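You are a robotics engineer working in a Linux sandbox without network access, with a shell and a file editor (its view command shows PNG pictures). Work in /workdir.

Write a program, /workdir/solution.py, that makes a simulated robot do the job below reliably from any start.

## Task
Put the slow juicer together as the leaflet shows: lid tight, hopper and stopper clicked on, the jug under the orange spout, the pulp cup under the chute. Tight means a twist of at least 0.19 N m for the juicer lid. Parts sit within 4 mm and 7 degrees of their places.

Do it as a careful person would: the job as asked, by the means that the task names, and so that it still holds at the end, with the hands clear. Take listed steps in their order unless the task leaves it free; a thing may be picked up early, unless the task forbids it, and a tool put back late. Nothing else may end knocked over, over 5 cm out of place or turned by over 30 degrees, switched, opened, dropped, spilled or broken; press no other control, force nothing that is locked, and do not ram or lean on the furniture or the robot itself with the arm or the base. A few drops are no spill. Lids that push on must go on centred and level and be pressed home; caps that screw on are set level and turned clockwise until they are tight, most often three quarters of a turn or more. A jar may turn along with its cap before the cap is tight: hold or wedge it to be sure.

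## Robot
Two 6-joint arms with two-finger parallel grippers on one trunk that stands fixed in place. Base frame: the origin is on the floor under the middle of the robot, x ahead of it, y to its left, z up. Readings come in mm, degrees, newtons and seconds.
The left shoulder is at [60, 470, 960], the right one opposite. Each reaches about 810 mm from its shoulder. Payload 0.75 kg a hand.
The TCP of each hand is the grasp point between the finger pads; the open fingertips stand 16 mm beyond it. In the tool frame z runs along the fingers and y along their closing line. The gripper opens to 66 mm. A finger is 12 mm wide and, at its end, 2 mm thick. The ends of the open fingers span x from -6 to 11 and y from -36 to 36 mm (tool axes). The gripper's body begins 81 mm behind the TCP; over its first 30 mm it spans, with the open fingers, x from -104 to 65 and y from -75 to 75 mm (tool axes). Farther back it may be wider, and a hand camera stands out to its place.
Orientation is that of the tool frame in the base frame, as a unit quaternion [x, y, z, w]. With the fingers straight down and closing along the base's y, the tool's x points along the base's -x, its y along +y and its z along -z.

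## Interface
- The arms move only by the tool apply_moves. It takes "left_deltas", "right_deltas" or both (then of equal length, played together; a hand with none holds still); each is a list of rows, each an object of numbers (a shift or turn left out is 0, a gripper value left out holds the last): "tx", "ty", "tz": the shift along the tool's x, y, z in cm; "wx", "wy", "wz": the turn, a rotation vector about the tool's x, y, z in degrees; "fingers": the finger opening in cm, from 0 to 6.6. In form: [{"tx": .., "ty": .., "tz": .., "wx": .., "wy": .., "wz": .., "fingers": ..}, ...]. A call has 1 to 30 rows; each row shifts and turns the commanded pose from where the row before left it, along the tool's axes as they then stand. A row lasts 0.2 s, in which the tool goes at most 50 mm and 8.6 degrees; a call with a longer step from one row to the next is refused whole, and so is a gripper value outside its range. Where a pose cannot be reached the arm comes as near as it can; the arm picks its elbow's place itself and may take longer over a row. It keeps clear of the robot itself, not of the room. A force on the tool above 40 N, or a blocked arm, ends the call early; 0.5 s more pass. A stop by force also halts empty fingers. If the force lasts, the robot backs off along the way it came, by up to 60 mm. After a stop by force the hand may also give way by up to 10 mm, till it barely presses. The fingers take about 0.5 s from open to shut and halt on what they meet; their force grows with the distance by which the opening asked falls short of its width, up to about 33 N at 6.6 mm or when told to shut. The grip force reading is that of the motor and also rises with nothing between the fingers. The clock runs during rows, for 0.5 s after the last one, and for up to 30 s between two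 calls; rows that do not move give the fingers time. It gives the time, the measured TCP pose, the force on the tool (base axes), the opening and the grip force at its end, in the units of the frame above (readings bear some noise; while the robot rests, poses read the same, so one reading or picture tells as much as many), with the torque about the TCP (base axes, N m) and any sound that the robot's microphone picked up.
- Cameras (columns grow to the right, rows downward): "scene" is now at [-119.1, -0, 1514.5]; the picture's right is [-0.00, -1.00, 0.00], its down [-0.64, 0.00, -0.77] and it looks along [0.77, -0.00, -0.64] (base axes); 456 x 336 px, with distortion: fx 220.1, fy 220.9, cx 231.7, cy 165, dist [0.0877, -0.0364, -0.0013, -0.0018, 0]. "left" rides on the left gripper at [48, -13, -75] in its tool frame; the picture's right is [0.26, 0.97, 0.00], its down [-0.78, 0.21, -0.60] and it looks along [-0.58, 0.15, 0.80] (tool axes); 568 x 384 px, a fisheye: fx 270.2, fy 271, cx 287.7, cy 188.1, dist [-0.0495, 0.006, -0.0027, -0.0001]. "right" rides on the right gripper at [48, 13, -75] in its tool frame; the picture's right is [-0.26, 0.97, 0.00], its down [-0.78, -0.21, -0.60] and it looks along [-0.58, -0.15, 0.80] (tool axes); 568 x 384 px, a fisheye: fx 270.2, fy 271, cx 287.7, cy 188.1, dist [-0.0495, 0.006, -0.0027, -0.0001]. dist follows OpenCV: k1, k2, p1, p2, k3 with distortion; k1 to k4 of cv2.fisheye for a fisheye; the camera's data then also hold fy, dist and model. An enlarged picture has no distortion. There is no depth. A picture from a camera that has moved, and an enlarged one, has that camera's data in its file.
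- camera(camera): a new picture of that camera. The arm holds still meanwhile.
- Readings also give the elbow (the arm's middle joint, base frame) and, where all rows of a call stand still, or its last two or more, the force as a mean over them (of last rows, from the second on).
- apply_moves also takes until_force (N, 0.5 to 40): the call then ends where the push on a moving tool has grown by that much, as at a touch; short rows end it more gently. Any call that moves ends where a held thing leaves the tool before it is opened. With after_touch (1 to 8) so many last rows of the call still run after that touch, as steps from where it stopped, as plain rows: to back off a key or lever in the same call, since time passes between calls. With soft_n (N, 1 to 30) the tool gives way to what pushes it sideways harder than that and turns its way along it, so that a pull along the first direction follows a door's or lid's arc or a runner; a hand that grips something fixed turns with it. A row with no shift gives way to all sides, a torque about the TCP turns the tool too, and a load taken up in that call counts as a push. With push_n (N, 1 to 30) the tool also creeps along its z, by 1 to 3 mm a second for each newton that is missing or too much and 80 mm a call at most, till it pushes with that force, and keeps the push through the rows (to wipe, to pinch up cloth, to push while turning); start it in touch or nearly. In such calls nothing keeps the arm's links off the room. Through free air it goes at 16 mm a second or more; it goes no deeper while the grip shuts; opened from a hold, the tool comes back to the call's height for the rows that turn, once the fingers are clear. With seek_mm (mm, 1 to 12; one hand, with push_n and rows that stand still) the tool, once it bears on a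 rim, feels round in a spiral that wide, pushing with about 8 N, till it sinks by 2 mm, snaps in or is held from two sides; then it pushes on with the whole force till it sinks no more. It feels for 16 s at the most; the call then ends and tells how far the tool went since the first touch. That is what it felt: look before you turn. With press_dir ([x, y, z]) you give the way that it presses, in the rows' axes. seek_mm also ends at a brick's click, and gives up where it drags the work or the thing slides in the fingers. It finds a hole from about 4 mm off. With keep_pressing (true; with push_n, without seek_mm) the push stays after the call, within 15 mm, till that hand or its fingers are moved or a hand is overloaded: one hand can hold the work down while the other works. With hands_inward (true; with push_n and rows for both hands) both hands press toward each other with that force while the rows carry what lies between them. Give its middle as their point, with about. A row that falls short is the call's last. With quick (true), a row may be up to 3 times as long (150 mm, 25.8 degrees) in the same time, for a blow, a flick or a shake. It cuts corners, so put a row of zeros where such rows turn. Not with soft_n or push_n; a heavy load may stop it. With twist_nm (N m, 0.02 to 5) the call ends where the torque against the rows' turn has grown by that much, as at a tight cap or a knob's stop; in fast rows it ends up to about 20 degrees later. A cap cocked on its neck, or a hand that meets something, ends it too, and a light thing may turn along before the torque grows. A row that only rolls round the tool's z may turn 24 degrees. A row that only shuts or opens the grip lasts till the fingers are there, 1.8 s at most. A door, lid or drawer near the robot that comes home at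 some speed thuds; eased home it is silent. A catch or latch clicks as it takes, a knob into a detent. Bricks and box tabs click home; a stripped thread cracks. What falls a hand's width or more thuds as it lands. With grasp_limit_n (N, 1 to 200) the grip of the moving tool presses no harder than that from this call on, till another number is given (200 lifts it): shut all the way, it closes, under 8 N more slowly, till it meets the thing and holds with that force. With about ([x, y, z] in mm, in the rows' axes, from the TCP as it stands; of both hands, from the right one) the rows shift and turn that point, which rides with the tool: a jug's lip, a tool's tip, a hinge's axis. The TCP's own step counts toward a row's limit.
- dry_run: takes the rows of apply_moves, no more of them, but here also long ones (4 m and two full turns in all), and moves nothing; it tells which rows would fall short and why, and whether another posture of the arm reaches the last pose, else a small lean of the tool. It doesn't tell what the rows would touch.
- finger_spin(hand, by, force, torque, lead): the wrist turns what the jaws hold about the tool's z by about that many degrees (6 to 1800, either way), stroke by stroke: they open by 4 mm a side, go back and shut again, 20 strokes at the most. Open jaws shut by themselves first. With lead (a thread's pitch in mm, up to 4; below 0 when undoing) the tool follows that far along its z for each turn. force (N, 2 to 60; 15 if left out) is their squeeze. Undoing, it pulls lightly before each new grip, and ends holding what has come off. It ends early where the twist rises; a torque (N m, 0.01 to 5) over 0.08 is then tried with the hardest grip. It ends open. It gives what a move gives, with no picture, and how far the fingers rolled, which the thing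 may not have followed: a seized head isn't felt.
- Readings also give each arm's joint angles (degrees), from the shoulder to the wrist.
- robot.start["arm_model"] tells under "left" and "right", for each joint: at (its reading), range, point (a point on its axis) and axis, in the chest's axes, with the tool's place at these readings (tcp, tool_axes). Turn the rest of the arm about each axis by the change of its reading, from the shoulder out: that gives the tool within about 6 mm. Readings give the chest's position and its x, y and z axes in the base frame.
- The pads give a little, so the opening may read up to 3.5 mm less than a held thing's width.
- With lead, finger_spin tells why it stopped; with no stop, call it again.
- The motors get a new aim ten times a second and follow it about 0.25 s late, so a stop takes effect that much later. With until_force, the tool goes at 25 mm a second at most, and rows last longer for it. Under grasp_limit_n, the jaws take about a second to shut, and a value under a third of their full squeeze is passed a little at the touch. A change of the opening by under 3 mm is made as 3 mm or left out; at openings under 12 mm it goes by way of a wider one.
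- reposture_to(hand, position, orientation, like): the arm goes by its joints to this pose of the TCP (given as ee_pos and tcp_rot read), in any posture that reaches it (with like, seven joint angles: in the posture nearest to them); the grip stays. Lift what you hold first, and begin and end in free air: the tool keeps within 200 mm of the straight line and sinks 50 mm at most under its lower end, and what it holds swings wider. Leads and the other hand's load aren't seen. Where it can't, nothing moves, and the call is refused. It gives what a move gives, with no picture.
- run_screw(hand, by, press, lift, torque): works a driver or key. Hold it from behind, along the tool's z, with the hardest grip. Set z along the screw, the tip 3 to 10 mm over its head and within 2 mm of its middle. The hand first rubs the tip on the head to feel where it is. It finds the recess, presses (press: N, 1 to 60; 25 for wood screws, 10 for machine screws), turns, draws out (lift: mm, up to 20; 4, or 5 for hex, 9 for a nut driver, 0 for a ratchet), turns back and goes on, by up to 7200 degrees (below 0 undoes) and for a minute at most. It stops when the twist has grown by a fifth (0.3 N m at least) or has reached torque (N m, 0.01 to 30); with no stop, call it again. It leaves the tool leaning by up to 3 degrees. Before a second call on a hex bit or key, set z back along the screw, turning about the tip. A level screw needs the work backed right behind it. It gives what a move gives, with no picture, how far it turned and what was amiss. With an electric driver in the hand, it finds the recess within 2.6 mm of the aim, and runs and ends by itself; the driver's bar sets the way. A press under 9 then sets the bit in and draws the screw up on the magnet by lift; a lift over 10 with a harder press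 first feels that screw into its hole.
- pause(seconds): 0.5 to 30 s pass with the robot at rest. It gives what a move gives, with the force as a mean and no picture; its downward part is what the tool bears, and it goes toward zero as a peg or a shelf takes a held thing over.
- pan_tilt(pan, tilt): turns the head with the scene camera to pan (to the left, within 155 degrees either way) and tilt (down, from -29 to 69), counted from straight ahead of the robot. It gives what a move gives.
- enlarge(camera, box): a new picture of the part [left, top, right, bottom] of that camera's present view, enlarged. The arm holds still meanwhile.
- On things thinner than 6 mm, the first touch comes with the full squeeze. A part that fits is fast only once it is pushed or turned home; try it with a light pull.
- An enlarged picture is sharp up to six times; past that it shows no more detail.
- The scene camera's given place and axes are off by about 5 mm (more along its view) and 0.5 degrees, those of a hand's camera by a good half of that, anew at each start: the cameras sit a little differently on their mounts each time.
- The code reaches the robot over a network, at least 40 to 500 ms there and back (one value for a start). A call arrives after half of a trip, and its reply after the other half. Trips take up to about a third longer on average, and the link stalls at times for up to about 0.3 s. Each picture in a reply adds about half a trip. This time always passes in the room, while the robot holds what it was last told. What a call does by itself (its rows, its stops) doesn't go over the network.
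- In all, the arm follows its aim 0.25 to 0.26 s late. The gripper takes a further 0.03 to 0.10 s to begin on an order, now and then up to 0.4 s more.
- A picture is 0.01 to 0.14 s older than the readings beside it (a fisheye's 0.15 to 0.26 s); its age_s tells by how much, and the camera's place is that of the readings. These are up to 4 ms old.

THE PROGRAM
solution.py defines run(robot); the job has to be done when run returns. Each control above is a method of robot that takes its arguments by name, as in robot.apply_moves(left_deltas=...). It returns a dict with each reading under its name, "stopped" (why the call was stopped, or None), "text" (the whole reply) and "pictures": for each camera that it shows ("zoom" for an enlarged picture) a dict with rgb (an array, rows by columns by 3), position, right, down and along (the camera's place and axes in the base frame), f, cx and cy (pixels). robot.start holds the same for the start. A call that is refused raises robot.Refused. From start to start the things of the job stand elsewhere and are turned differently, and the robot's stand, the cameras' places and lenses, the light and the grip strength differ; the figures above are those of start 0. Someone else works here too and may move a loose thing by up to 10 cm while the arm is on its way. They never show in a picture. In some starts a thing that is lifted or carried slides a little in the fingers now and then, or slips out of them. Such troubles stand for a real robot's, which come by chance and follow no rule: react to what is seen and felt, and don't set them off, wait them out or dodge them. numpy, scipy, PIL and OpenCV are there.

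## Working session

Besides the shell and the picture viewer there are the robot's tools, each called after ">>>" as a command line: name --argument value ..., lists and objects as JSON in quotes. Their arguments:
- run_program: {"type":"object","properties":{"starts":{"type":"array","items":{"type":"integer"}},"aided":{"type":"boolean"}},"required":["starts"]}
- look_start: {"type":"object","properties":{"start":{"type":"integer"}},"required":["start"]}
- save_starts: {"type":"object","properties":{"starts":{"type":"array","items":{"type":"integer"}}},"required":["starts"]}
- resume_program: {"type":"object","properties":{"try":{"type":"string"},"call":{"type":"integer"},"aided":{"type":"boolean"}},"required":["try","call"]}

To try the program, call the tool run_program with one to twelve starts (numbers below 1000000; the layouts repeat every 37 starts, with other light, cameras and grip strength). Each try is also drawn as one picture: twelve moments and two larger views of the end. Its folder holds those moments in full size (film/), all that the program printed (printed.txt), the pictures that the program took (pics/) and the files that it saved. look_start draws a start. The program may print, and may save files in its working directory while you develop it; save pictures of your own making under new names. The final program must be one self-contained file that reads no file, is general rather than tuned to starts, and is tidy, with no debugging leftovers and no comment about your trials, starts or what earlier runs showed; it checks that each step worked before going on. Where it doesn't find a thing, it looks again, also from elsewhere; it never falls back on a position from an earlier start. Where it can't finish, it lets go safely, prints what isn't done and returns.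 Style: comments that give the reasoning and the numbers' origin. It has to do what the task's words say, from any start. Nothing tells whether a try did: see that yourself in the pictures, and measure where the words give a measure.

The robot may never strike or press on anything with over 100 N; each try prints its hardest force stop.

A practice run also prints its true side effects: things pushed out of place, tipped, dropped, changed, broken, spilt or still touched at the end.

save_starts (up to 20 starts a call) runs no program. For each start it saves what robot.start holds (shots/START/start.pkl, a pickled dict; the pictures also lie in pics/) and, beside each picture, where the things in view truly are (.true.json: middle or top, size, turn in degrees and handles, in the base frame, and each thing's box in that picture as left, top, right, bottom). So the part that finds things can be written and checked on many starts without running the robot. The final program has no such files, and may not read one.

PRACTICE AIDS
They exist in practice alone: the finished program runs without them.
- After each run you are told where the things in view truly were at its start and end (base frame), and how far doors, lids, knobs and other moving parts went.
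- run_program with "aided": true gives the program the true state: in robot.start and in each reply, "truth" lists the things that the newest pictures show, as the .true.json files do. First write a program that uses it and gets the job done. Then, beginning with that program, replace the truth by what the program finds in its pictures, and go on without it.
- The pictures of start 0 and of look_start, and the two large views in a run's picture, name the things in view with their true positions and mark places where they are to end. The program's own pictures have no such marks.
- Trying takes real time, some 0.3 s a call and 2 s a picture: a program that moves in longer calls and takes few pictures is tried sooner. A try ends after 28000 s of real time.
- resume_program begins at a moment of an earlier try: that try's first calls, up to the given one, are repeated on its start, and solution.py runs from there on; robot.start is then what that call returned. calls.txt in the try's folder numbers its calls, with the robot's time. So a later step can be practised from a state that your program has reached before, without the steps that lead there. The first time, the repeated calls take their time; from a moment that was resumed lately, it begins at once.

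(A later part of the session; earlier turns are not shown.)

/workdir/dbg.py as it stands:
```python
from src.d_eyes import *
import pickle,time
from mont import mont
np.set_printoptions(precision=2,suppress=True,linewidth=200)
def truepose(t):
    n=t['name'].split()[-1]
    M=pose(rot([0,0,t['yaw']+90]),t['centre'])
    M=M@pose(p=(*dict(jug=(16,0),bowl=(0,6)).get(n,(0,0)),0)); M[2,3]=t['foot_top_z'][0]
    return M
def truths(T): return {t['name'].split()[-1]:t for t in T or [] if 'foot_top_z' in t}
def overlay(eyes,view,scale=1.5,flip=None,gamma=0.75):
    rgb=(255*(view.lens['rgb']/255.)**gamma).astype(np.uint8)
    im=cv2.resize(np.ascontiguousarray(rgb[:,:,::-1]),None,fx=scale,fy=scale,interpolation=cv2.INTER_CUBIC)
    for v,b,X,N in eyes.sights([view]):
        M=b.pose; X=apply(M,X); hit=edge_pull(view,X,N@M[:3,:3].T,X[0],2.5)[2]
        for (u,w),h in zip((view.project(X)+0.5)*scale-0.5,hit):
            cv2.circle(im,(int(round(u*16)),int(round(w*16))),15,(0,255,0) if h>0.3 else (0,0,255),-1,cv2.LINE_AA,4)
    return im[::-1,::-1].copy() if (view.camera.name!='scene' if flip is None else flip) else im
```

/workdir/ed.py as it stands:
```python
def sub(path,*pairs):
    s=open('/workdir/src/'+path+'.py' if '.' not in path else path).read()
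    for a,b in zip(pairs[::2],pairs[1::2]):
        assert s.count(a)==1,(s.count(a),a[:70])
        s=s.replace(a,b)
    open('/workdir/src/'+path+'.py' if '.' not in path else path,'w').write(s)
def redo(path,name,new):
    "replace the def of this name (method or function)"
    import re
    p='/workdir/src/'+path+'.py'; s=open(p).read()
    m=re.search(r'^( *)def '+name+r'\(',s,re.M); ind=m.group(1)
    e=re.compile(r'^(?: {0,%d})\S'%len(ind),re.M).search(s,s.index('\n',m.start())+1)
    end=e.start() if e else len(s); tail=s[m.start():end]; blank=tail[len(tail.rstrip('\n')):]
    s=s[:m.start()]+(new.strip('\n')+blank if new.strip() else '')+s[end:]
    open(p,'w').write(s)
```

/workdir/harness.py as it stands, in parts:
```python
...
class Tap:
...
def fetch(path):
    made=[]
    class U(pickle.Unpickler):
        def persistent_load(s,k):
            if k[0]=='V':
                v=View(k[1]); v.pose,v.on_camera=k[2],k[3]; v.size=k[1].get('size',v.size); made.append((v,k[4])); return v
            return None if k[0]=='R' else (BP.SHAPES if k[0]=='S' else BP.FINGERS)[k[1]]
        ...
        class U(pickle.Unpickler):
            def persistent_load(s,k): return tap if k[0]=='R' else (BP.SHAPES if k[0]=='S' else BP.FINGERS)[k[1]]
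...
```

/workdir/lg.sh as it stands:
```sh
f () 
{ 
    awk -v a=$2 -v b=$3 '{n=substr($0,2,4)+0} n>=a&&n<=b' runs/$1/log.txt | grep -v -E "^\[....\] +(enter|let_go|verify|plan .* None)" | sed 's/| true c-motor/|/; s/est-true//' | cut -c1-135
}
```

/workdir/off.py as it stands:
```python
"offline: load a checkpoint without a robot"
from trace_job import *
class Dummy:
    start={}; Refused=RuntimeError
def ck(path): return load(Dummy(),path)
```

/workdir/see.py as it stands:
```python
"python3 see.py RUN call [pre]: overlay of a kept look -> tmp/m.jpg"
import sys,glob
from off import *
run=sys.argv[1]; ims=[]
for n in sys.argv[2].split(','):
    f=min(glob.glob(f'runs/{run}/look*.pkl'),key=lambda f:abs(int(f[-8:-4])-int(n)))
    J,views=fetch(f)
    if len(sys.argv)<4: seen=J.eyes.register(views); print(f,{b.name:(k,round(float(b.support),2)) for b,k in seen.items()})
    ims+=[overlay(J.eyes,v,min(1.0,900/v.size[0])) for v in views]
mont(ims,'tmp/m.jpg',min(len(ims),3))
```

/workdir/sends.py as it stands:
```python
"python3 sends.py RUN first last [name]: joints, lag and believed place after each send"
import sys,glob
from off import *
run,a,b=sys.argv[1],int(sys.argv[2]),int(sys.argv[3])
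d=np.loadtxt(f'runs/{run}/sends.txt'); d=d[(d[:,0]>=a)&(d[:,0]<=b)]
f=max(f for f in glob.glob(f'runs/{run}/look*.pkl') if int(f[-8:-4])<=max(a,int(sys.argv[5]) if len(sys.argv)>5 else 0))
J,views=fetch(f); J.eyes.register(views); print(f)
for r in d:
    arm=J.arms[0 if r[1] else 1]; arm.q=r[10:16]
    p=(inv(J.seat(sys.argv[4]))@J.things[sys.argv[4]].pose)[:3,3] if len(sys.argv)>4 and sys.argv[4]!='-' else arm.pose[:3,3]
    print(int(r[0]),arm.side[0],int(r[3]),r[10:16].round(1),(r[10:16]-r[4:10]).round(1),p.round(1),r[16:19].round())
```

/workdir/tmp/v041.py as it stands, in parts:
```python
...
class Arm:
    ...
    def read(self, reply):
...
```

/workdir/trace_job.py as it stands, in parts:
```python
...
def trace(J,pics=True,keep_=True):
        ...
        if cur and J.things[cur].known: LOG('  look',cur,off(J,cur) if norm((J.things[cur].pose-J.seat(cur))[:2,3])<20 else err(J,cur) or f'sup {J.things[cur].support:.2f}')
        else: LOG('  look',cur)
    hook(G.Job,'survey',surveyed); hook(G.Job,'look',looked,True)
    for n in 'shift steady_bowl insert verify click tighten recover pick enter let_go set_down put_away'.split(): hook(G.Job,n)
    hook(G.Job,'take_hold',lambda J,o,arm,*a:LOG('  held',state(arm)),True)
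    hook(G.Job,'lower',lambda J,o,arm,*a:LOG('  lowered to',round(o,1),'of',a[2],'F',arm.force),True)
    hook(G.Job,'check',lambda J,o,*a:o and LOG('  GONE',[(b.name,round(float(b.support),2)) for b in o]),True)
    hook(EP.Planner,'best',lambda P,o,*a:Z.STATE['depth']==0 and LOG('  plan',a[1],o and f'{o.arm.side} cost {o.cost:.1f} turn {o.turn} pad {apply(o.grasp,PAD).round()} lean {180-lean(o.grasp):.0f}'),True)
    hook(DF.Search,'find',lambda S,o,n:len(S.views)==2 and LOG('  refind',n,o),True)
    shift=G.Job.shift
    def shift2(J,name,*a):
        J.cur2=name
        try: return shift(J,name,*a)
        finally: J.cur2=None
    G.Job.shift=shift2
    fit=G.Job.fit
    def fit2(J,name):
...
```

>>> run_program --starts '[25,56,62,57,58,59,64,61]' --aided true

```text
start 25: the program ran to its end; ended at 411 s after 278 calls; force stops 0; side effects: none; picture: runs/044_start25/film.png
truly, at the start (base frame, mm): juice jug middle [448.0, -373.0, 796.0], turned -87.0 degrees; froth sieve middle [378.0, -124.0, 772.0], turned 59.0 degrees; pulp cup middle [412.0, 452.0, 807.0], turned 176.0 degrees; juicer bowl middle [604.0, 69.0, 796.0], turned -90.0 degrees; wiper cage middle [604.0, 265.0, 788.0], turned -90.0 degrees; juicer strainer middle [586.0, 440.0, 791.0], turned -65.0 degrees; juicer auger middle [476.0, 292.0, 794.0], turned -90.0 degrees; juicer pusher middle [350.0, 332.0, 807.0], turned -104.0 degrees; spout stopper middle [331.0, 516.0, 759.0], turned 127.0 degrees; juicer lid middle [604.0, -145.0, 794.0], turned -90.0 degrees; juicer hopper middle [635.0, -277.0, 782.0], turned -85.0 degrees; juicer motor middle [421.0, 70.0, 838.0], turned -90.0 degrees; long bamboo board middle [506.0, 70.0, 751.0], turned -90.0 degrees
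truly, at the end (base frame, mm): juice jug middle [404.0, -42.0, 803.0], turned -92.0 degrees; froth sieve middle [420.0, -44.0, 844.0], turned 56.0 degrees; pulp cup middle [420.0, 179.0, 807.0], turned 128.0 degrees; juicer bowl middle [421.0, 64.0, 921.0], turned -90.0 degrees; wiper cage middle [604.0, 265.0, 788.0], turned -90.0 degrees; juicer strainer middle [586.0, 440.0, 791.0], turned -65.0 degrees; juicer auger middle [476.0, 292.0, 794.0], turned -90.0 degrees; juicer pusher middle [350.0, 332.0, 807.0], turned -104.0 degrees; spout stopper middle [331.0, 516.0, 759.0], turned 127.0 degrees; juicer lid middle [604.0, -145.0, 794.0], turned -90.0 degrees; juicer hopper middle [635.0, -277.0, 782.0], turned -85.0 degrees
Trying again: there is no way to bring the stopper to its place.
Trying again: there is no way to bring the stopper to its place.
Trying again: there is no way to bring the stopper to its place.
Trying again: there is no way to bring the stopper to its place.
Trying again: there is no way to bring the stopper to its place.
Trying again: there is no way to bring the stopper to its place.
Trying again: there is no way to bring the stopper to its place.
Not done: stopper, cage, strainer, auger, lid, hopper, pusher.

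start 56: the program ran to its end; ended at 1722 s after 1102 calls; force stops 0; side effects: none; picture: runs/044_start56/film.png
truly, at the start (base frame, mm): juice jug middle [348.0, -361.0, 803.0], turned 0.0 degrees; froth sieve middle [418.0, -229.0, 772.0], turned -121.0 degrees; pulp cup middle [403.0, 404.0, 801.0], turned -106.0 degrees; juicer bowl middle [554.0, -31.0, 796.0], turned -90.0 degrees; wiper cage middle [554.0, 165.0, 788.0], turned -90.0 degrees; juicer strainer middle [535.0, 301.0, 791.0], turned 95.0 degrees; juicer auger middle [426.0, 192.0, 794.0], turned -90.0 degrees; juicer pusher middle [311.0, 212.0, 807.0], turned 124.0 degrees; juicer lid middle [554.0, -245.0, 794.0], turned -90.0 degrees; juicer hopper middle [529.0, -459.0, 776.0], turned 82.0 degrees; juicer motor middle [371.0, -30.0, 838.0], turned -90.0 degrees; long bamboo board middle [456.0, -30.0, 751.0], turned -90.0 degrees
truly, at the end (base frame, mm): juice jug middle [353.0, -143.0, 803.0], turned -90.0 degrees; froth sieve middle [369.0, -142.0, 844.0], turned -104.0 degrees; pulp cup middle [371.0, 79.0, 807.0], turned -156.0 degrees; juicer bowl middle [370.0, -35.0, 921.0], turned -92.0 degrees; wiper cage middle [371.0, -28.0, 921.0], turned -92.0 degrees; juicer strainer middle [371.0, -30.0, 924.0], turned 63.0 degrees; juicer pusher middle [371.0, -30.0, 1021.0], turned 16.0 degrees; spout stopper middle [366.0, -134.0, 906.0], turned 112.0 degrees; juicer lid middle [371.0, -29.0, 983.0], turned 20.0 degrees; juicer hopper middle [371.0, -29.0, 1031.0], turned 150.0 degrees
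Trying again: the stopper is not where it was.
Trying again: the stopper is not where it was.
The juicer is put together.

start 62: the program ran to its end; ended at 409 s after 270 calls; force stops 0; side effects: none; picture: runs/044_start62/film.png
truly, at the start (base frame, mm): juice jug middle [448.0, -373.0, 796.0], turned -87.0 degrees; froth sieve middle [378.0, -124.0, 772.0], turned 59.0 degrees; pulp cup middle [412.0, 452.0, 807.0], turned 176.0 degrees; juicer bowl middle [604.0, 69.0, 796.0], turned -90.0 degrees; wiper cage middle [604.0, 265.0, 788.0], turned -90.0 degrees; juicer strainer middle [586.0, 440.0, 791.0], turned -65.0 degrees; juicer auger middle [476.0, 292.0, 794.0], turned -90.0 degrees; juicer pusher middle [350.0, 332.0, 807.0], turned -104.0 degrees; spout stopper middle [331.0, 516.0, 759.0], turned 127.0 degrees; juicer lid middle [604.0, -145.0, 794.0], turned -90.0 degrees; juicer hopper middle [635.0, -277.0, 782.0], turned -85.0 degrees; juicer motor middle [421.0, 70.0, 838.0], turned -90.0 degrees
truly, at the end (base frame, mm): juice jug middle [405.0, -44.0, 803.0], turned -91.0 degrees; froth sieve middle [421.0, -45.0, 844.0], turned 57.0 degrees; pulp cup middle [423.0, 179.0, 807.0], turned 132.0 degrees; juicer bowl middle [421.0, 64.0, 921.0], turned -90.0 degrees; wiper cage middle [604.0, 265.0, 788.0], turned -90.0 degrees; juicer strainer middle [586.0, 440.0, 791.0], turned -65.0 degrees; juicer auger middle [476.0, 292.0, 794.0], turned -90.0 degrees; juicer pusher middle [350.0, 332.0, 807.0], turned -104.0 degrees; spout stopper middle [331.0, 516.0, 759.0], turned 127.0 degrees; juicer lid middle [604.0, -145.0, 794.0], turned -90.0 degrees; juicer hopper middle [635.0, -277.0, 782.0], turned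 -85.0 degrees
Trying again: there is no way to bring the stopper to its place.
Trying again: there is no way to bring the stopper to its place.
Trying again: there is no way to bring the stopper to its place.
Trying again: there is no way to bring the stopper to its place.
Trying again: there is no way to bring the stopper to its place.
Trying again: there is no way to bring the stopper to its place.
Trying again: there is no way to bring the stopper to its place.
Not done: stopper, cage, strainer, auger, lid, hopper, pusher.

start 57: the program ran to its end; ended at 1488 s after 846 calls; force stops 0; side effects: none; picture: runs/044_start57/film.png
truly, at the start (base frame, mm): juice jug middle [404.0, -489.0, 802.0], turned -145.0 degrees; froth sieve middle [351.0, -264.0, 772.0], turned 111.0 degrees; pulp cup middle [419.0, 355.0, 801.0], turned 58.0 degrees; juicer bowl middle [604.0, -81.0, 796.0], turned -90.0 degrees; wiper cage middle [604.0, 115.0, 788.0], turned -90.0 degrees; juicer strainer middle [623.0, 345.0, 786.0], turned 139.0 degrees; juicer auger middle [476.0, 142.0, 794.0], turned -90.0 degrees; juicer pusher middle [350.0, 199.0, 807.0], turned -162.0 degrees; spout stopper middle [329.0, 310.0, 759.0], turned 126.0 degrees; juicer lid middle [601.0, -279.0, 794.0], turned 7.0 degrees; juicer hopper middle [580.0, -414.0, 782.0], turned -4.0 degrees; juicer motor middle [421.0, -80.0, 838.0], turned -90.0 degrees; long bamboo board middle [506.0, -80.0, 751.0], turned -90.0 degrees
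truly, at the end (base frame, mm): juice jug middle [403.0, -192.0, 803.0], turned -89.0 degrees; froth sieve middle [418.0, -192.0, 844.0], turned 126.0 degrees; pulp cup middle [420.0, 31.0, 807.0], turned 8.0 degrees; juicer bowl middle [420.0, -85.0, 921.0], turned -91.0 degrees; wiper cage middle [421.0, -80.0, 921.0], turned -91.0 degrees; juicer strainer middle [421.0, -78.0, 924.0], turned 29.0 degrees; juicer auger middle [420.0, -79.0, 929.0], turned -33.0 degrees; juicer pusher middle [420.0, -79.0, 1021.0], turned -177.0 degrees; spout stopper middle [418.0, -184.0, 906.0], turned 125.0 degrees; juicer lid middle [420.0, -79.0, 983.0], turned 120.0 degrees; juicer hopper middle [420.0, -79.0, 1031.0], turned 54.0 degrees
The juicer is put together.

start 58: the program ran to its end; ended at 1461 s after 865 calls; force stops 0; side effects: none; picture: runs/044_start58/film.png
truly, at the start (base frame, mm): juice jug middle [367.0, -367.0, 803.0], turned -31.0 degrees; froth sieve middle [323.0, -197.0, 772.0], turned 7.0 degrees; pulp cup middle [337.0, 397.0, 807.0], turned 72.0 degrees; juicer bowl middle [554.0, 19.0, 796.0], turned -90.0 degrees; wiper cage middle [554.0, 215.0, 788.0], turned -90.0 degrees; juicer strainer middle [643.0, 396.0, 786.0], turned 114.0 degrees; juicer auger middle [410.0, 251.0, 794.0], turned 13.0 degrees; juicer pusher middle [328.0, 242.0, 807.0], turned -90.0 degrees; spout stopper middle [408.0, 447.0, 759.0], turned -87.0 degrees; juicer lid middle [554.0, -195.0, 794.0], turned -90.0 degrees; juicer hopper middle [515.0, -410.0, 770.0], turned -65.0 degrees; juicer motor middle [371.0, 20.0, 838.0], turned -90.0 degrees; long bamboo board middle [456.0, 20.0, 751.0], turned -90.0 degrees
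truly, at the end (base frame, mm): juice jug middle [353.0, -92.0, 803.0], turned -92.0 degrees; froth sieve middle [370.0, -93.0, 844.0], turned 5.0 degrees; pulp cup middle [373.0, 129.0, 807.0], turned 58.0 degrees; juicer bowl middle [370.0, 14.0, 921.0], turned -91.0 degrees; wiper cage middle [369.0, 20.0, 921.0], turned -91.0 degrees; juicer strainer middle [371.0, 20.0, 924.0], turned 56.0 degrees; juicer pusher middle [328.0, 242.0, 807.0], turned -90.0 degrees; spout stopper middle [368.0, -85.0, 906.0], turned -86.0 degrees; juicer lid middle [370.0, 20.0, 983.0], turned -17.0 degrees; juicer hopper middle [361.0, 12.0, 1034.0], turned 74.0 degrees
Trying again: the hopper does not sit right.
Trying again: the hopper is not where it was.
 ~~~~~~~~~~~~~~~~~~~~~~~~~~~~~~~~~~~~~~~~~~~~~~~~~~~~~~~~~~~~~~~~~~~~~~~~~~~~~~~~~~~~~~~~^^^^^^^^^^^^^^^
  File "/workdir/trace_job.py", line 24, in g
    if after: after(self,out,*a)
              ~~~~~^^^^^^^^^^^^^
TypeError: trace.<locals>.<lambda>() takes 3 positional arguments but 4 were given

start 59: the program ran to its end; ended at 1523 s after 848 calls; force stops 0; side effects: none; picture: runs/044_start59/film.png
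truly, at the start (base frame, mm): juice jug middle [319.0, -307.0, 803.0], turned -65.0 degrees; froth sieve middle [360.0, -141.0, 772.0], turned 10.0 degrees; pulp cup middle [419.0, 491.0, 803.0], turned -113.0 degrees; juicer bowl middle [554.0, 69.0, 796.0], turned -90.0 degrees; wiper cage middle [554.0, 265.0, 788.0], turned -90.0 degrees; juicer strainer middle [554.0, 405.0, 791.0], turned -90.0 degrees; juicer auger middle [417.0, 311.0, 794.0], turned -23.0 degrees; juicer pusher middle [314.0, 447.0, 807.0], turned 137.0 degrees; juicer lid middle [554.0, -145.0, 794.0], turned -90.0 degrees; juicer hopper middle [468.0, -375.0, 770.0], turned -127.0 degrees; juicer motor middle [371.0, 70.0, 838.0], turned -90.0 degrees; long bamboo board middle [456.0, 70.0, 751.0], turned -90.0 degrees
truly, at the end (base frame, mm): juice jug middle [354.0, -42.0, 803.0], turned -91.0 degrees; froth sieve middle [371.0, -43.0, 844.0], turned 12.0 degrees; pulp cup middle [371.0, 179.0, 807.0], turned -173.0 degrees; juicer bowl middle [371.0, 65.0, 921.0], turned -90.0 degrees; wiper cage middle [372.0, 72.0, 921.0], turned -87.0 degrees; juicer strainer middle [372.0, 71.0, 924.0], turned -135.0 degrees; juicer pusher middle [371.0, 72.0, 1021.0], turned 154.0 degrees; spout stopper middle [370.0, -34.0, 906.0], turned -154.0 degrees; juicer lid middle [371.0, 71.0, 983.0], turned 55.0 degrees; juicer hopper middle [371.0, 71.0, 1031.0], turned -8.0 degrees
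The juicer is put together.

start 64: the program ran to its end; ended at 1494 s after 975 calls; force stops 0; side effects: none; picture: runs/044_start64/film.png
truly, at the start (base frame, mm): juice jug middle [299.0, -384.0, 803.0], turned -165.0 degrees; froth sieve middle [338.0, -210.0, 772.0], turned -166.0 degrees; pulp cup middle [333.0, 190.0, 807.0], turned 24.0 degrees; juicer bowl middle [554.0, -31.0, 796.0], turned -90.0 degrees; wiper cage middle [554.0, 165.0, 788.0], turned -90.0 degrees; juicer strainer middle [645.0, 324.0, 787.0], turned -170.0 degrees; juicer auger middle [409.0, 403.0, 788.0], turned 157.0 degrees; juicer pusher middle [433.0, 296.0, 807.0], turned -152.0 degrees; spout stopper middle [495.0, 391.0, 759.0], turned -143.0 degrees; juicer lid middle [554.0, -245.0, 794.0], turned -90.0 degrees; juicer hopper middle [523.0, -443.0, 779.0], turned -53.0 degrees; juicer motor middle [371.0, -30.0, 838.0], turned -90.0 degrees; long bamboo board middle [456.0, -30.0, 751.0], turned -90.0 degrees
truly, at the end (base frame, mm): juice jug middle [350.0, -142.0, 803.0], turned -92.0 degrees; froth sieve middle [366.0, -141.0, 844.0], turned -3.0 degrees; pulp cup middle [370.0, 80.0, 807.0], turned 19.0 degrees; juicer bowl middle [369.0, -35.0, 921.0], turned -91.0 degrees; wiper cage middle [369.0, -28.0, 921.0], turned -91.0 degrees; juicer strainer middle [370.0, -28.0, 924.0], turned 127.0 degrees; juicer pusher middle [370.0, -29.0, 1021.0], turned 68.0 degrees; spout stopper middle [368.0, -134.0, 906.0], turned -176.0 degrees; juicer lid middle [370.0, -29.0, 983.0], turned 27.0 degrees; juicer hopper middle [370.0, -29.0, 1031.0], turned 23.0 degrees
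Trying again: there is no room for the right hand.
Trying again: the jug does not sit right.
The juicer is put together.

start 61: the program ran to its end; ended at 1211 s after 803 calls; force stops 0; side effects: none; picture: runs/044_start61/film.png
truly, at the start (base frame, mm): juice jug middle [382.0, -360.0, 803.0], turned 87.0 degrees; froth sieve middle [406.0, -198.0, 772.0], turned -90.0 degrees; pulp cup middle [314.0, 383.0, 807.0], turned 7.0 degrees; juicer bowl middle [554.0, 19.0, 796.0], turned -90.0 degrees; wiper cage middle [554.0, 215.0, 788.0], turned -90.0 degrees; juicer strainer middle [578.0, 390.0, 791.0], turned -143.0 degrees; juicer auger middle [440.0, 267.0, 794.0], turned -173.0 degrees; juicer pusher middle [310.0, 266.0, 807.0], turned 89.0 degrees; spout stopper middle [433.0, 408.0, 771.0], turned -53.0 degrees; juicer lid middle [554.0, -195.0, 794.0], turned -90.0 degrees; juicer hopper middle [590.0, -353.0, 782.0], turned 127.0 degrees; juicer motor middle [371.0, 20.0, 838.0], turned -90.0 degrees; long bamboo board middle [456.0, 20.0, 751.0], turned -90.0 degrees
truly, at the end (base frame, mm): juice jug middle [353.0, -92.0, 803.0], turned -90.0 degrees; froth sieve middle [369.0, -93.0, 844.0], turned -74.0 degrees; pulp cup middle [372.0, 129.0, 807.0], turned -10.0 degrees; juicer bowl middle [371.0, 13.0, 921.0], turned -90.0 degrees; wiper cage middle [372.0, 21.0, 921.0], turned -91.0 degrees; juicer strainer middle [373.0, 21.0, 924.0], turned 171.0 degrees; juicer pusher middle [372.0, 21.0, 1021.0], turned 115.0 degrees; spout stopper middle [371.0, -85.0, 906.0], turned -26.0 degrees; juicer lid middle [371.0, 20.0, 983.0], turned 40.0 degrees; juicer hopper middle [371.0, 20.0, 1031.0], turned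 165.0 degrees
Trying again: the pusher is not where it was.
The juicer is put together.
```

```bash
cd /workdir && sed -i 's/lambda S,o,n:len/lambda S,o,n,*a:len/' trace_job.py && . ./lg.sh; grep -n "FIT" runs/044_start58/log.txt | tail -3; f 044_start58 700 900 | grep -v "est-true\|^.\{6\}    [a-z]*:  \[" | head -70
```

```text
190:[ 546] == FIT lid t 881.6 cpu 144 05:56:23
227:[ 663] == FIT hopper t 1106.3 cpu 175 06:00:09
269:[ 825] == FIT hopper t 1358.0 cpu 211 06:04:39
[ 702]     look hopper off [-1.7  0.1 24.9] lean 0.4 yaw 91 sup 0.72/0.84 | [-2. -1.] foot 1031.0 tilt 0
[ 709]    lowered to 1.4 of 1.0 F [ 8.6 17.7  4.8]
[ 713]    look hopper off [-0.1  0.1  1.3] lean 0.3 yaw 90 sup 0.78/0.86 | [-1. -1.] foot 1007.0 tilt 0
[ 718]     look hopper off [ 0.5 -0.2  0.7] lean 0.2 yaw 90 sup 0.77/0.85 | [-1.  0.] foot 1007.0 tilt 0
[ 720] click left hopper 
[ 725]    look hopper off [ 0.4 -0.1  0.8] lean 0.1 yaw 90 sup 0.83/0.80 | [-1.  0.] foot 1007.0 tilt 0
[ 729]     look hopper off [ 0.3 -0.2  0.7] lean 0.1 yaw 90 sup 0.66/0.81 | [-2. -1.] foot 1007.0 tilt 1
[ 738]     look hopper off [ 0.4 -0.2  0.7] lean 0.1 yaw 90 sup 0.18/0.30 | [-9. -5.] foot 1006.0 tilt 4
[ 746]     look hopper off [ 0.4 -0.1  0.7] lean 0.1 yaw 90 sup 0.18/0.27 | [-10.  -4.] foot 1006.0 tilt 4
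[ 754]     MOVED lid [ 4.  2. -3.] tilt 3 0
[ 754]     MOVED hopper [ 0. -4.  0.] tilt 3 23
[ 758]    look hopper off [ 0.4 -0.1  0.7] lean 0.1 yaw 90 sup 0.16/0.65 | [-9. -8.] foot 984.0 tilt 25
[ 762]     look hopper off [ 0.4 -0.1  0.7] lean 0.1 yaw 90 sup 0.18/0.69 | [-9. -8.] foot 984.0 tilt 25
[ 769]     look hopper off [ 0.5 -0.1  0.7] lean 0.1 yaw 90 sup 0.15/0.70 | [-9. -8.] foot 984.0 tilt 25
[ 777]     look hopper off [ 0.5 -0.1  0.8] lean 0.1 yaw 90 sup 0.15/0.69 | [-9. -8.] foot 984.0 tilt 25
[ 789]    look hopper off [ 0.5 -0.1  0.8] lean 0.1 yaw 90 sup 0.15/0.73 | [-9. -8.] foot 984.0 tilt 25
[ 793]     look hopper off [ 0.5 -0.1  0.8] lean 0.1 yaw 90 sup 0.15/0.73 | [-9. -8.] foot 984.0 tilt 25
[ 801]     look hopper off [ 0.5 -0.1  0.8] lean 0.1 yaw 90 sup 0.15/0.75 | [-9. -8.] foot 984.0 tilt 25
[ 809]     look hopper off [ 0.5 -0.1  0.8] lean 0.1 yaw 90 sup 0.14/0.74 | [-9. -8.] foot 984.0 tilt 25
[ 821]     look hopper off [ 0.5 -0.1  1. ] lean 0.1 yaw 90 sup 0.16/0.74 | [-9. -8.] foot 984.0 tilt 25
[ 821]   !! Trouble('the hopper does not sit right')
[ 821] PRINT Trying again: the hopper does not sit right.
[ 821] recover 
[ 825] == FIT hopper t 1358.0 cpu 211 06:04:39
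[ 825] click left hopper 
[ 830]     GONE [('hopper', 0.2)]
[ 831]     refind hopper False
[ 831]    look hopper
[ 831]   !! Trouble('the hopper is not where it was')
[ 831] PRINT Trying again: the hopper is not where it was.
[ 831] recover 
[ 835] survey 
[ 865]  !! TypeError('trace.<locals>.<lambda>() takes 3 positional arguments but 4 were given')
[ 865] Traceback (most recent call last):
[ 865] END t 1460.1 cpu 248 06:06:17
```

```bash
cd /workdir && . ./lg.sh; grep -E "FIT|PRINT|MOVED|GONE|>>|!!" runs/044_start64/log.txt | cut -c1-150; f 044_start64 60 330 | cut -c1-120
```

```text
[  16] == FIT cup t 34.5 cpu 13 05:41:09
[  67] == FIT jug t 113.4 cpu 23 05:42:32
[  70]       MOVED jug [48. 35.  0.] tilt 0 0
[  72]       GONE [('jug', 0.03)]
[  83]   !! Trouble('there is no room for the right hand')
[  83] PRINT Trying again: there is no room for the right hand.
[ 106] == FIT jug t 178.5 cpu 34 05:43:43
[ 174]   !! Trouble('the jug does not sit right')
[ 174] PRINT Trying again: the jug does not sit right.
[ 179] == FIT jug t 283.8 cpu 54 05:45:46
[ 182] == FIT sieve t 283.8 cpu 55 05:45:52
[ 238] == FIT bowl t 361.3 cpu 64 05:47:06
[ 294] == FIT stopper t 442.9 cpu 80 05:48:36
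[ 528]     >> apply_moves  ['heard: snap']
[ 541] == FIT cage t 817.3 cpu 147 05:57:31
[ 586] == FIT strainer t 883.6 cpu 162 05:58:37
[ 641] == FIT auger t 962.5 cpu 175 05:59:49
[ 706] == FIT lid t 1061.7 cpu 190 06:01:16
[ 789]     >> apply_moves stopped in row 21 (right hand): the torque grew by the amount asked; the co []
[ 798]     >> apply_moves stopped in row 3 (right hand): the torque grew by the amount asked; the com []
[ 806] == FIT hopper t 1248.9 cpu 220 06:04:47
[ 893]     >> apply_moves  ['heard: snap']
[ 898] == FIT pusher t 1383.3 cpu 242 06:07:10
[ 975] PRINT The juicer is put together.
[  63]     look cup off [-0.2 -0.2 -0.6] lean 0.4 yaw -1 sup 0.83/0.85 | [  0. 109.] foot 757.0 tilt 0
[  67] == FIT jug t 113.4 cpu 23 05:42:32
[  67] shift sieve 
[  67]  pick right sieve [37.  2. 39.] 
[  70]       MOVED jug [48. 35.  0.] tilt 0 0
[  72]       GONE [('jug', 0.03)]
[  73]       refind jug True
[  73]      look sieve sieve:  [-2.2 -1.4 -0.6] lean 0.2/0 yaw 0.0/-76 foot 756.4/757.0 sup 0.90
[  76]      look sieve sieve:  [-2.2 -1.3 -0.7] lean 0.3/0 yaw -0.0/-76 foot 756.4/757.0 sup 0.90
[  78]     held gap 9.1 grip 32.9 F [-4.1 -3.9 -0.3] q [ 45.6  46.2  82.9 -12.4  66.  142.9]
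[  83]     look sieve sieve:  [-2.5 -0.8  0.5] lean 1.1/2 yaw -1.6/-77 foot 876.6/874.0 sup 0.94
[  83]  set_down right [ 359. -280.  757.] 
[  83]      ROUTE END [ 16.71 -52.71]
[  83]   !! Trouble('there is no room for the right hand')
[  83] PRINT Trying again: there is no room for the right hand.
[  83] recover 
[  84]  put_away right 
[  84]   set_down right [ 483. -129.  757.] 
[  88]      look sieve sieve:  [-1.8 -0.3 -0.8] lean 3.9/5 yaw 165.6/89 foot 789.2/785.0 sup 0.94
[  91]      lowered to -0.7 of 0 F [-3.1 -2.5  2.6]
[  96]      look jug
[  98] survey 
[ 106]    board:  [-3.9  0.  -0. ] lean 0.1/0 yaw 0.3/0 foot 745.0/745.0 sup 0.66
[ 106]    motor:  [-3.1 -0.5  0.5] lean 0.1/0 yaw 0.2/0 foot 757.5/757.0 sup 0.89
[ 106]    cup:  [-3.9  0.2 -0.3] lean 0.4/0 yaw -1.0/109 foot 756.7/757.0 sup 0.92
[ 106]    jug:  [-0.3 -3.1 -0.1] lean 0.2/0 yaw -74.5/-75 foot 757.0/757.0 sup 0.61
[ 106]    sieve:  [-2.6  0.3 -0.3] lean 0.3/0 yaw 165.4/89 foot 756.8/757.0 sup 0.87
[ 106]    bowl:  [-2.7  0.9  0.1] lean 0.0/0 yaw 0.4/0 foot 757.1/757.0 sup 0.76
[ 106]    stopper:  [-6.4  1.2  0.1] lean 0.1/0 yaw -0.0/-53 foot 745.1/745.0 sup 0.90
[ 106]    cage:  [-4.2  1.3  0.2] lean 0.1/0 yaw 0.4/0 foot 757.2/757.0 sup 0.84
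[ 106]    strainer:  [-5.4  2.3 -0.2] lean 12.6/15 yaw 0.3/-80 foot 753.7/738.0 sup 0.71
[ 106]    auger:  [-6.9  0.5  1.9] lean 10.2/13 yaw 1.2/-113 foot 753.0/742.0 sup 0.74
[ 106]    lid:  [-1.4  0.2 -0. ] lean 0.1/0 yaw -0.0/0 foot 757.0/757.0 sup 0.82
[ 106]    hopper:  [-0.7 -1.1  0.2] lean 20.0/20 yaw 3.9/37 foot 755.8/732.0 sup 0.71
[ 106]    pusher:  [-5.5  0.7  0.4] lean 0.2/0 yaw 0.0/-62 foot 756.9/757.0 sup 0.74
[ 106] == FIT jug t 178.5 cpu 34 05:43:43
[ 106]   plan jug right cost 0.3 turn 0 pad [34. 19. 80.] lean 10
[ 106] pick right jug [34. 20. 90.] 
[ 110]     look jug jug:  [-0.8 -2.4  0.3] lean 0.3/0 yaw -74.9/-75 foot 757.3/757.0 sup 0.67
[ 110]     refind jug True
[ 113]     look jug jug:  [-0.8 -2.4  0.3] lean 0.3/0 yaw -74.9/-75 foot 757.3/757.0 sup 0.65
[ 113]     refind jug True
[ 115]    held gap 2.1 grip 33.2 F [ 7.6  1.2 -0.4] q [  8.1  16.2 118.2  15.   38.5 -46. ]
[ 118]    look jug jug:  [-0.9 -1.8  0.9] lean 1.2/1 yaw -76.2/-77 foot 798.6/797.0 sup 0.65
[ 119] insert right jug 0 
[ 122]    look jug off [-3.4  3.7 28.5] lean 1.1 yaw -2 sup 0.72/0.88 | [ -20. -110.] foot 784.0 tilt 1
[ 126]     look jug off [0.3 0.7 8.6] lean 0.3 yaw 0 sup 0.72/0.90 | [ -17. -113.] foot 765.0 tilt 0
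[ 132]     look jug off [1.5 4.3 8.7] lean 0.9 yaw -0 sup 0.70/0.88 | [ -16. -109.] foot 764.0 tilt 1
[ 140]     look jug off [2.5 4.7 9.5] lean 1.2 yaw 1 sup 0.71/0.87 | [ -15. -110.] foot 765.0 tilt 1
[ 146]    look jug off [-0.2  2.5  0.1] lean 0.3 yaw -3 sup 0.70/0.90 | [ -17. -110.] foot 757.0 tilt 0
[ 150]     look jug off [-0.4  0.7  8. ] lean 0.1 yaw -0 sup 0.69/0.89 | [ -17. -113.] foot 765.0 tilt 0
[ 158]     look jug off [0.8 3.3 8.1] lean 0.7 yaw 0 sup 0.71/0.89 | [ -16. -111.] foot 764.0 tilt 1
[ 163]     look jug off [1.6 3.2 8.7] lean 0.7 yaw 0 sup 0.71/0.88 | [ -16. -111.] foot 765.0 tilt 1
[ 169]    look jug off [-1.4  1.2  0.3] lean 0.5 yaw -0 sup 0.70/0.88 | [ -18. -112.] foot 757.0 tilt 0
[ 174]     look jug off [-3.3  0.2 -0. ] lean 0.1 yaw -1 sup 0.73/0.89 | [ -20. -113.] foot 757.0 tilt 0
[ 174]   !! Trouble('the jug does not sit right')
[ 174] PRINT Trying again: the jug does not sit right.
[ 174] recover 
[ 179] == FIT jug t 283.8 cpu 54 05:45:46
[ 182]    look jug off [-3.2  0.2 -0.1] lean 0.1 yaw -1 sup 0.73/0.86 | [ -20. -113.] foot 757.0 tilt 0
[ 182] == FIT sieve t 283.8 cpu 55 05:45:52
[ 182]   plan sieve right cost 0.0 turn -195 pad [-32.  19.  28.] lean 20
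[ 182] pick right sieve [-32.  20.  39.] 
[ 186]     look sieve sieve:  [-2.5  0.4 -0.3] lean 0.3/0 yaw 165.4/89 foot 756.8/757.0 sup 0.92
[ 189]     look sieve sieve:  [-2.5  0.4 -0.2] lean 0.4/0 yaw 165.4/89 foot 756.8/757.0 sup 0.90
[ 192]    held gap 9.6 grip 32.9 F [3.1 2.7 0.6] q [ 32.9  50.1  74.8   8.7  35.1 -17.3]
[ 195]    look sieve sieve:  [-2.  -0.6  0.1] lean 0.5/0 yaw 166.6/89 foot 797.2/797.0 sup 0.92
[ 196] insert right sieve -195 
[ 199]    look sieve off [-0.3  0.3 48.3] lean 0.2 yaw 166 sup 0.89/0.69 | [  -4. -113.] foot 877.0 tilt 0
[ 203]     look sieve off [ 1.2  0.6 29. ] lean 0.3 yaw 165 sup 0.92/0.68 | [  -3. -113.] foot 857.0 tilt 0
[ 211]     look sieve off [ 1.7  2.  30. ] lean 0.7 yaw 165 sup 0.92/0.65 | [  -2. -112.] foot 858.0 tilt 1
[ 219]     look sieve off [ 1.4  1.7 30.5] lean 0.6 yaw 165 sup 0.93/0.68 | [  -3. -112.] foot 858.0 tilt 1
[ 227]    lowered to 2.0 of 3.0 F [-0.2  0.3  4.3]
[ 231]    look sieve off [-1.9  1.4  2. ] lean 0.4 yaw 165 sup 0.94/0.68 | [  -6. -112.] foot 831.0 tilt 0
[ 236]     look sieve off [-0.6  0.8  0.2] lean 0.2 yaw 165 sup 0.94/0.67 | [  -4. -112.] foot 829.0 tilt 0
[ 238] == FIT bowl t 361.3 cpu 64 05:47:06
[ 238]   plan bowl right cost 0.2 turn 0 pad [ 29. -50.  69.] lean 30
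[ 238] pick right bowl [ 26. -52.  79.] 
[ 242]     look bowl bowl:  [-2.9  0.8  0.1] lean 0.0/0 yaw 0.4/0 foot 757.1/757.0 sup 0.71
[ 242]     refind bowl True
[ 245]     look bowl bowl:  [-2.9  0.9  0.2] lean 0.0/0 yaw 0.4/0 foot 757.2/757.0 sup 0.68
[ 245]     refind bowl True
[ 249]    held gap 3.4 grip 33.7 F [7.7 6.5 0.3] q [37.6 61.1 48.3 -3.9 39.9 10.8]
[ 252]    look bowl bowl:  [-2.3  0.8  0.3] lean 2.4/2 yaw 2.1/2 foot 789.1/784.0 sup 0.68
[ 253] insert right bowl 0 
[ 256]    look bowl off [ 2.3 -2.2 63.4] lean 0.9 yaw 0 sup 0.66/0.77 | [ 2. -8.] foot 943.0 tilt 1
[ 260]     look bowl off [-0.9  0.2 45. ] lean 0.2 yaw -0 sup 0.66/0.72 | [-1. -6.] foot 927.0 tilt 0
[ 267]     look bowl off [ 0.3  1.  45.5] lean 0.1 yaw -1 sup 0.67/0.73 | [ 0. -5.] foot 927.0 tilt 0
[ 271]     look bowl off [ 0.3  1.2 45.5] lean 0.1 yaw -1 sup 0.66/0.72 | [ 0. -5.] foot 927.0 tilt 0
[ 283]    lowered to -0.3 of 0.0 F [2.5 1.6 8.1]
[ 287]    look bowl off [-0.6  0.6  0. ] lean 0.1 yaw 1 sup 0.76/0.67 | [-1. -5.] foot 882.0 tilt 0
[ 292]     look bowl off [-0.7  0.7  0.1] lean 0.1 yaw 0 sup 0.77/0.65 | [-1. -5.] foot 882.0 tilt 0
[ 294] == FIT stopper t 442.9 cpu 80 05:48:36
[ 294] shift stopper 
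[ 294]  pick left stopper [ 0.  6. 29.] 
[ 298]      look stopper stopper:  [-5.3  1.3 -0.1] lean 0.1/0 yaw 0.0/-53 foot 744.9/745.0 sup 0.91
[ 301]      look stopper stopper:  [-5.3  1.4 -0.2] lean 0.2/0 yaw 0.0/-53 foot 744.8/745.0 sup 0.89
[ 304]     held gap 21.3 grip 32.7 F [-2.3 -0.9 -0.3] q [ 11.   55.9  83.9 -56.7  66.6 134.8]
[ 307]     look stopper stopper:  [-5.5  0.9  0.5] lean 0.8/0 yaw 0.1/-54 foot 785.5/785.0 sup 0.80
[ 307]  set_down left [503. -35. 757.] 
[ 311]     look stopper stopper:  [-2.1  1.8  1. ] lean 1.8/1 yaw 0.4/-54 foot 800.0/799.0 sup 0.87
[ 314]     lowered to 1.1 of 0 F [-14.2  10.2   4.4]
[ 319]     look stopper stopper:  [-2.   0.3 -0.2] lean 0.1/0 yaw -0.2/-55 foot 756.8/757.0 sup 0.94
[ 322]   plan stopper right cost 2.6 turn -30 pad [ 0.  0. 21.] lean 30
[ 322] pick right stopper [ 1. -3. 31.] 
[ 326]     look stopper stopper:  [-2.8  0.8 -0.3] lean 0.1/0 yaw -0.2/-55 foot 756.7/757.0 sup 0.91
[ 329]     look stopper stopper:  [-2.8  1.  -0.4] lean 0.0/0 yaw -0.2/-55 foot 756.6/757.0 sup 0.89
```

```bash
cd /workdir && ./py see.py 044_start58 725,729,738 && cat sends.py && ./py sends.py 044_start58 718 756 hopper
```

```text
Traceback (most recent call last):
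  File "/workdir/see.py", line 7, in <module>
    J,views=fetch(f)
            ~~~~~^^^
  File "/workdir/harness.py", line 48, in fetch
    job,views,truth=U(open(path,'rb')).load()
                    ~~~~~~~~~~~~~~~~~~~~~~~^^
AttributeError: Can't get attribute 'Refused' on <module '__main__' from '/workdir/see.py'>
```

View /workdir/tmp/m.jpg

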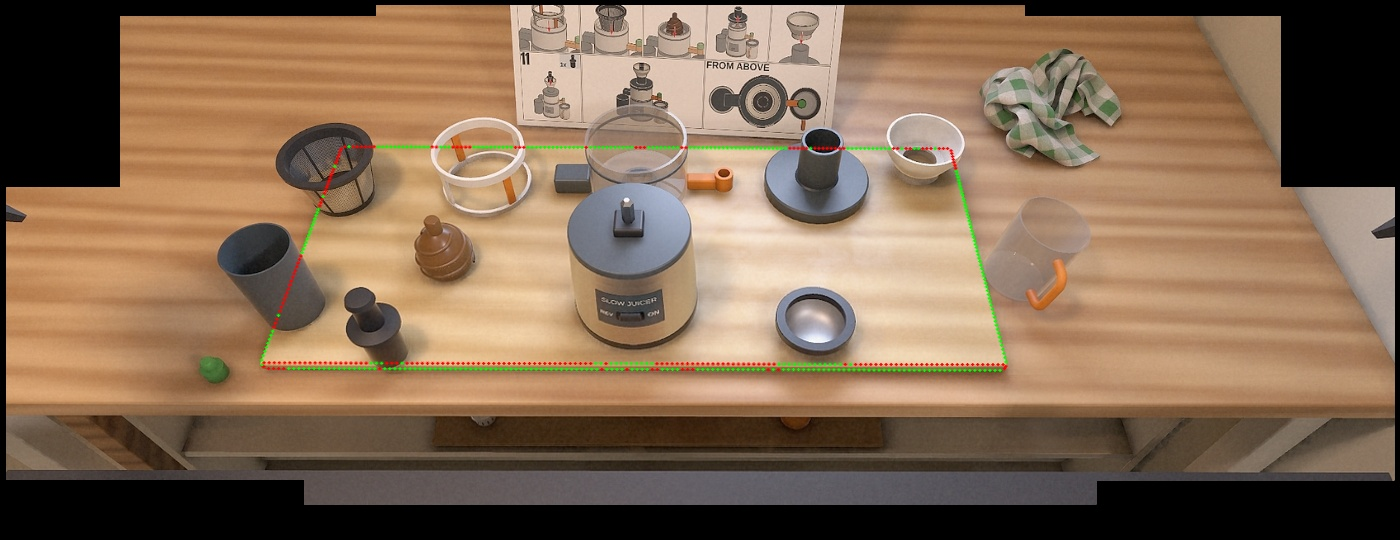

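```bash
cd /workdir && cat > tmp/e.py <<'E'
from ed import *
s=open('harness.py').read()
s=s.replace("    class U(pickle.Unpickler):\n        def persistent_load(s,k):\n","    class U(pickle.Unpickler):\n        def find_class(s,m,n): return RuntimeError if n=='Refused' else super().find_class(m,n)\n        def persistent_load(s,k):\n")
s=s.replace("        class U(pickle.Unpickler):\n            def persistent_load(s,k): return tap","        class U(pickle.Unpickler):\n            def find_class(s,m,n): return robot.Refused if n=='Refused' else super().find_class(m,n)\n            def persistent_load(s,k): return tap")
open('harness.py','w').write(s)
E
PYTHONPATH=. python3 tmp/e.py; ./py see.py 044_start58 725,729,738 && cat sends.py && ./py sends.py 044_start58 718 756 hopper
```

```text
runs/044_start58/look0725.pkl {'finger': (179, 0.9), 'board': (127, 0.79), 'hopper': (948, 0.83), 'motor': (73, 0.85), 'cup': (54, 0.67), 'sieve': (71, 0.96), 'bowl': (212, 0.93), 'stopper': (91, 0.94), 'cage': (428, 0.43), 'strainer': (24, 0.84), 'lid': (594, 0.8), 'pusher': (25, 0.88)}
runs/044_start58/look0729.pkl {'finger': (176, 0.81), 'board': (99, 0.78), 'lid': (422, 0.81), 'hopper': (999, 0.66), 'bowl': (21, 0.65)}
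runs/044_start58/look0738.pkl {'finger': (177, 0.86), 'board': (126, 0.7), 'lid': (449, 0.3), 'hopper': (993, 0.18), 'bowl': (35, 0.07), 'stopper': (6, 0.99)}
"python3 sends.py RUN first last [name]: joints, lag and believed place after each send"
import sys,glob
from off import *
run,a,b=sys.argv[1],int(sys.argv[2]),int(sys.argv[3])
d=np.loadtxt(f'runs/{run}/sends.txt'); d=d[(d[:,0]>=a)&(d[:,0]<=b)]
f=max(f for f in glob.glob(f'runs/{run}/look*.pkl') if int(f[-8:-4])<=max(a,int(sys.argv[5]) if len(sys.argv)>5 else 0))
J,views=fetch(f); J.eyes.register(views); print(f)
for r in d:
    arm=J.arms[0 if r[1] else 1]; arm.q=r[10:16]
    p=(inv(J.seat(sys.argv[4]))@J.things[sys.argv[4]].pose)[:3,3] if len(sys.argv)>4 and sys.argv[4]!='-' else arm.pose[:3,3]
    print(int(r[0]),arm.side[0],int(r[3]),r[10:16].round(1),(r[10:16]-r[4:10]).round(1),p.round(1),r[16:19].round())
runs/044_start58/look0718.pkl
719 r 28 [ -32.4   -0.8  101.4   33.3  100.3 -120.2] [-0.7  0.7  0.2  0.9  0.6 -0.8] [ 0.5 -0.2  0.7] [-3.  0. -1.]
720 r 3 [ -32.4   -0.8  101.4   33.3  100.3 -120.1] [-0.7  0.6  0.2  0.9  0.6 -0.7] [ 0.5 -0.2  0.7] [-2.  2. -2.]
721 l 3 [ 31.8  -7.4 104.9 -33.   97.7 118.3] [-0.5 -2.6  1.5  0.7 -0.2 -2.2] [ 0.5 -0.2  0.7] [ 0. -0. -0.]
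722 l 28 [-55.4  30.4  56.4  -0.8  57.7  -0.7] [-0.7  3.1 -1.6  2.4  1.  -2.6] [ 0.5 -0.2  0.7] [-0.  1. -4.]
726 l 6 [-54.8  26.3  63.8  -1.2  52.1   0.2] [-0.1  2.5 -1.7  3.3  0.7 -2.2] [ 0.5 -0.2  0.7] [10. -7.  9.]
730 l 6 [-54.7  25.9  64.3  -2.1  52.6  -0.1] [-0.1  2.3 -1.6  3.2  1.  -2.2] [ 0.5 -0.2  0.7] [ 1.  5. -2.]
731 l 5 [-54.9  25.9  64.3  -2.1  52.8  -0.4] [ 0.2  2.3 -1.5  3.2  0.7 -2.1] [ 0.5 -0.2  0.7] [3. 2. 2.]
732 l 5 [-54.9  25.8  64.3  -3.3  53.1   0.6] [ 0.2  2.2 -1.6  3.5  0.9 -2.2] [ 0.5 -0.2  0.7] [5. 2. 3.]
733 l 5 [-54.8  25.8  64.2  -3.8  53.1   1.1] [ 0.3  2.2 -1.6  3.3  0.8 -1.9] [ 0.5 -0.2  0.7] [3. 6. 1.]
734 l 5 [-54.8  25.8  64.2  -3.9  53.1   0.9] [ 0.3  2.2 -1.7  3.6  0.9 -2.1] [ 0.5 -0.2  0.7] [3. 5. 2.]
735 l 5 [-54.8  25.8  64.1  -3.9  53.2   0.8] [ 0.3  2.3 -1.7  3.8  0.9 -2.3] [ 0.5 -0.2  0.7] [ 3.  8. -1.]
739 l 5 [-54.8  25.9  64.   -4.6  52.4   1.1] [ 0.3  2.3 -1.8  3.6  0.7 -2.3] [ 0.5 -0.2  0.7] [ 8. -3.  8.]
740 l 5 [-54.8  25.8  64.1  -4.4  53.1   1.4] [ 0.3  2.2 -1.7  3.4  0.5 -2. ] [ 0.5 -0.2  0.7] [6. 2. 3.]
741 l 5 [-54.8  25.8  64.1  -4.4  53.1   1.6] [ 0.3  2.3 -1.7  3.4  0.5 -2.4] [ 0.5 -0.2  0.7] [ 8. -1.  6.]
742 l 5 [-54.8  25.8  64.1  -4.4  53.5   2.5] [ 0.3  2.2 -1.8  3.4  0.9 -2.1] [ 0.5 -0.2  0.7] [ 1.  8. -2.]
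743 l 5 [-54.8  25.8  64.1  -4.4  53.3   2.4] [ 0.3  2.2 -1.7  3.4  0.8 -2.2] [ 0.5 -0.2  0.7] [6. 3. 4.]
747 l 6 [-55.   25.8  64.1  -4.4  52.5   0.5] [ 0.1  2.3 -1.7  3.4  0.6 -2.6] [ 0.5 -0.2  0.7] [ 7. -1.  5.]
748 l 5 [-55.   25.8  64.2  -4.2  53.2   0.9] [ 0.2  2.3 -1.7  3.   0.7 -2.2] [ 0.5 -0.2  0.7] [3. 3. 1.]
749 l 5 [-55.   25.8  64.1  -4.1  53.4   0.9] [ 0.1  2.2 -1.7  3.   0.8 -2.2] [ 0.5 -0.2  0.7] [5. 1. 3.]
750 l 5 [-55.   25.8  64.2  -3.8  53.3   0.9] [ 0.1  2.3 -1.6  3.1  0.7 -2.2] [ 0.5 -0.2  0.7] [2. 5. 1.]
751 l 6 [-55.2  25.8  64.2  -3.6  53.3   2. ] [-0.   2.3 -1.6  3.3  0.7 -2.8] [ 0.5 -0.2  0.7] [3. 3. 2.]
752 l 5 [-55.   27.1  64.3  -4.1  53.2   2.7] [ 0.1  1.4 -1.5  2.8  0.7 -2.1] [ 0.5 -0.2  0.7] [4. 1. 7.]
753 l 4 [-55.1  26.3  66.8  -2.3  50.1  -0.3] [ 0.2  3.2 -1.9  3.3  1.  -2.5] [ 0.5 -0.2  0.7] [12. -7.  6.]
754 l 5 [-55.6  27.2  68.   -3.2  49.5  -0.8] [-0.3  1.4 -1.9  2.9  1.  -3.4] [ 0.5 -0.2  0.7] [ 3. -2.  8.]
755 l 12 [-56.   27.   60.9  -3.4  57.4  -1.1] [-0.7  2.4 -1.3  2.9  1.  -2.8] [ 0.5 -0.2  0.7] [-3.  7. -4.]
```

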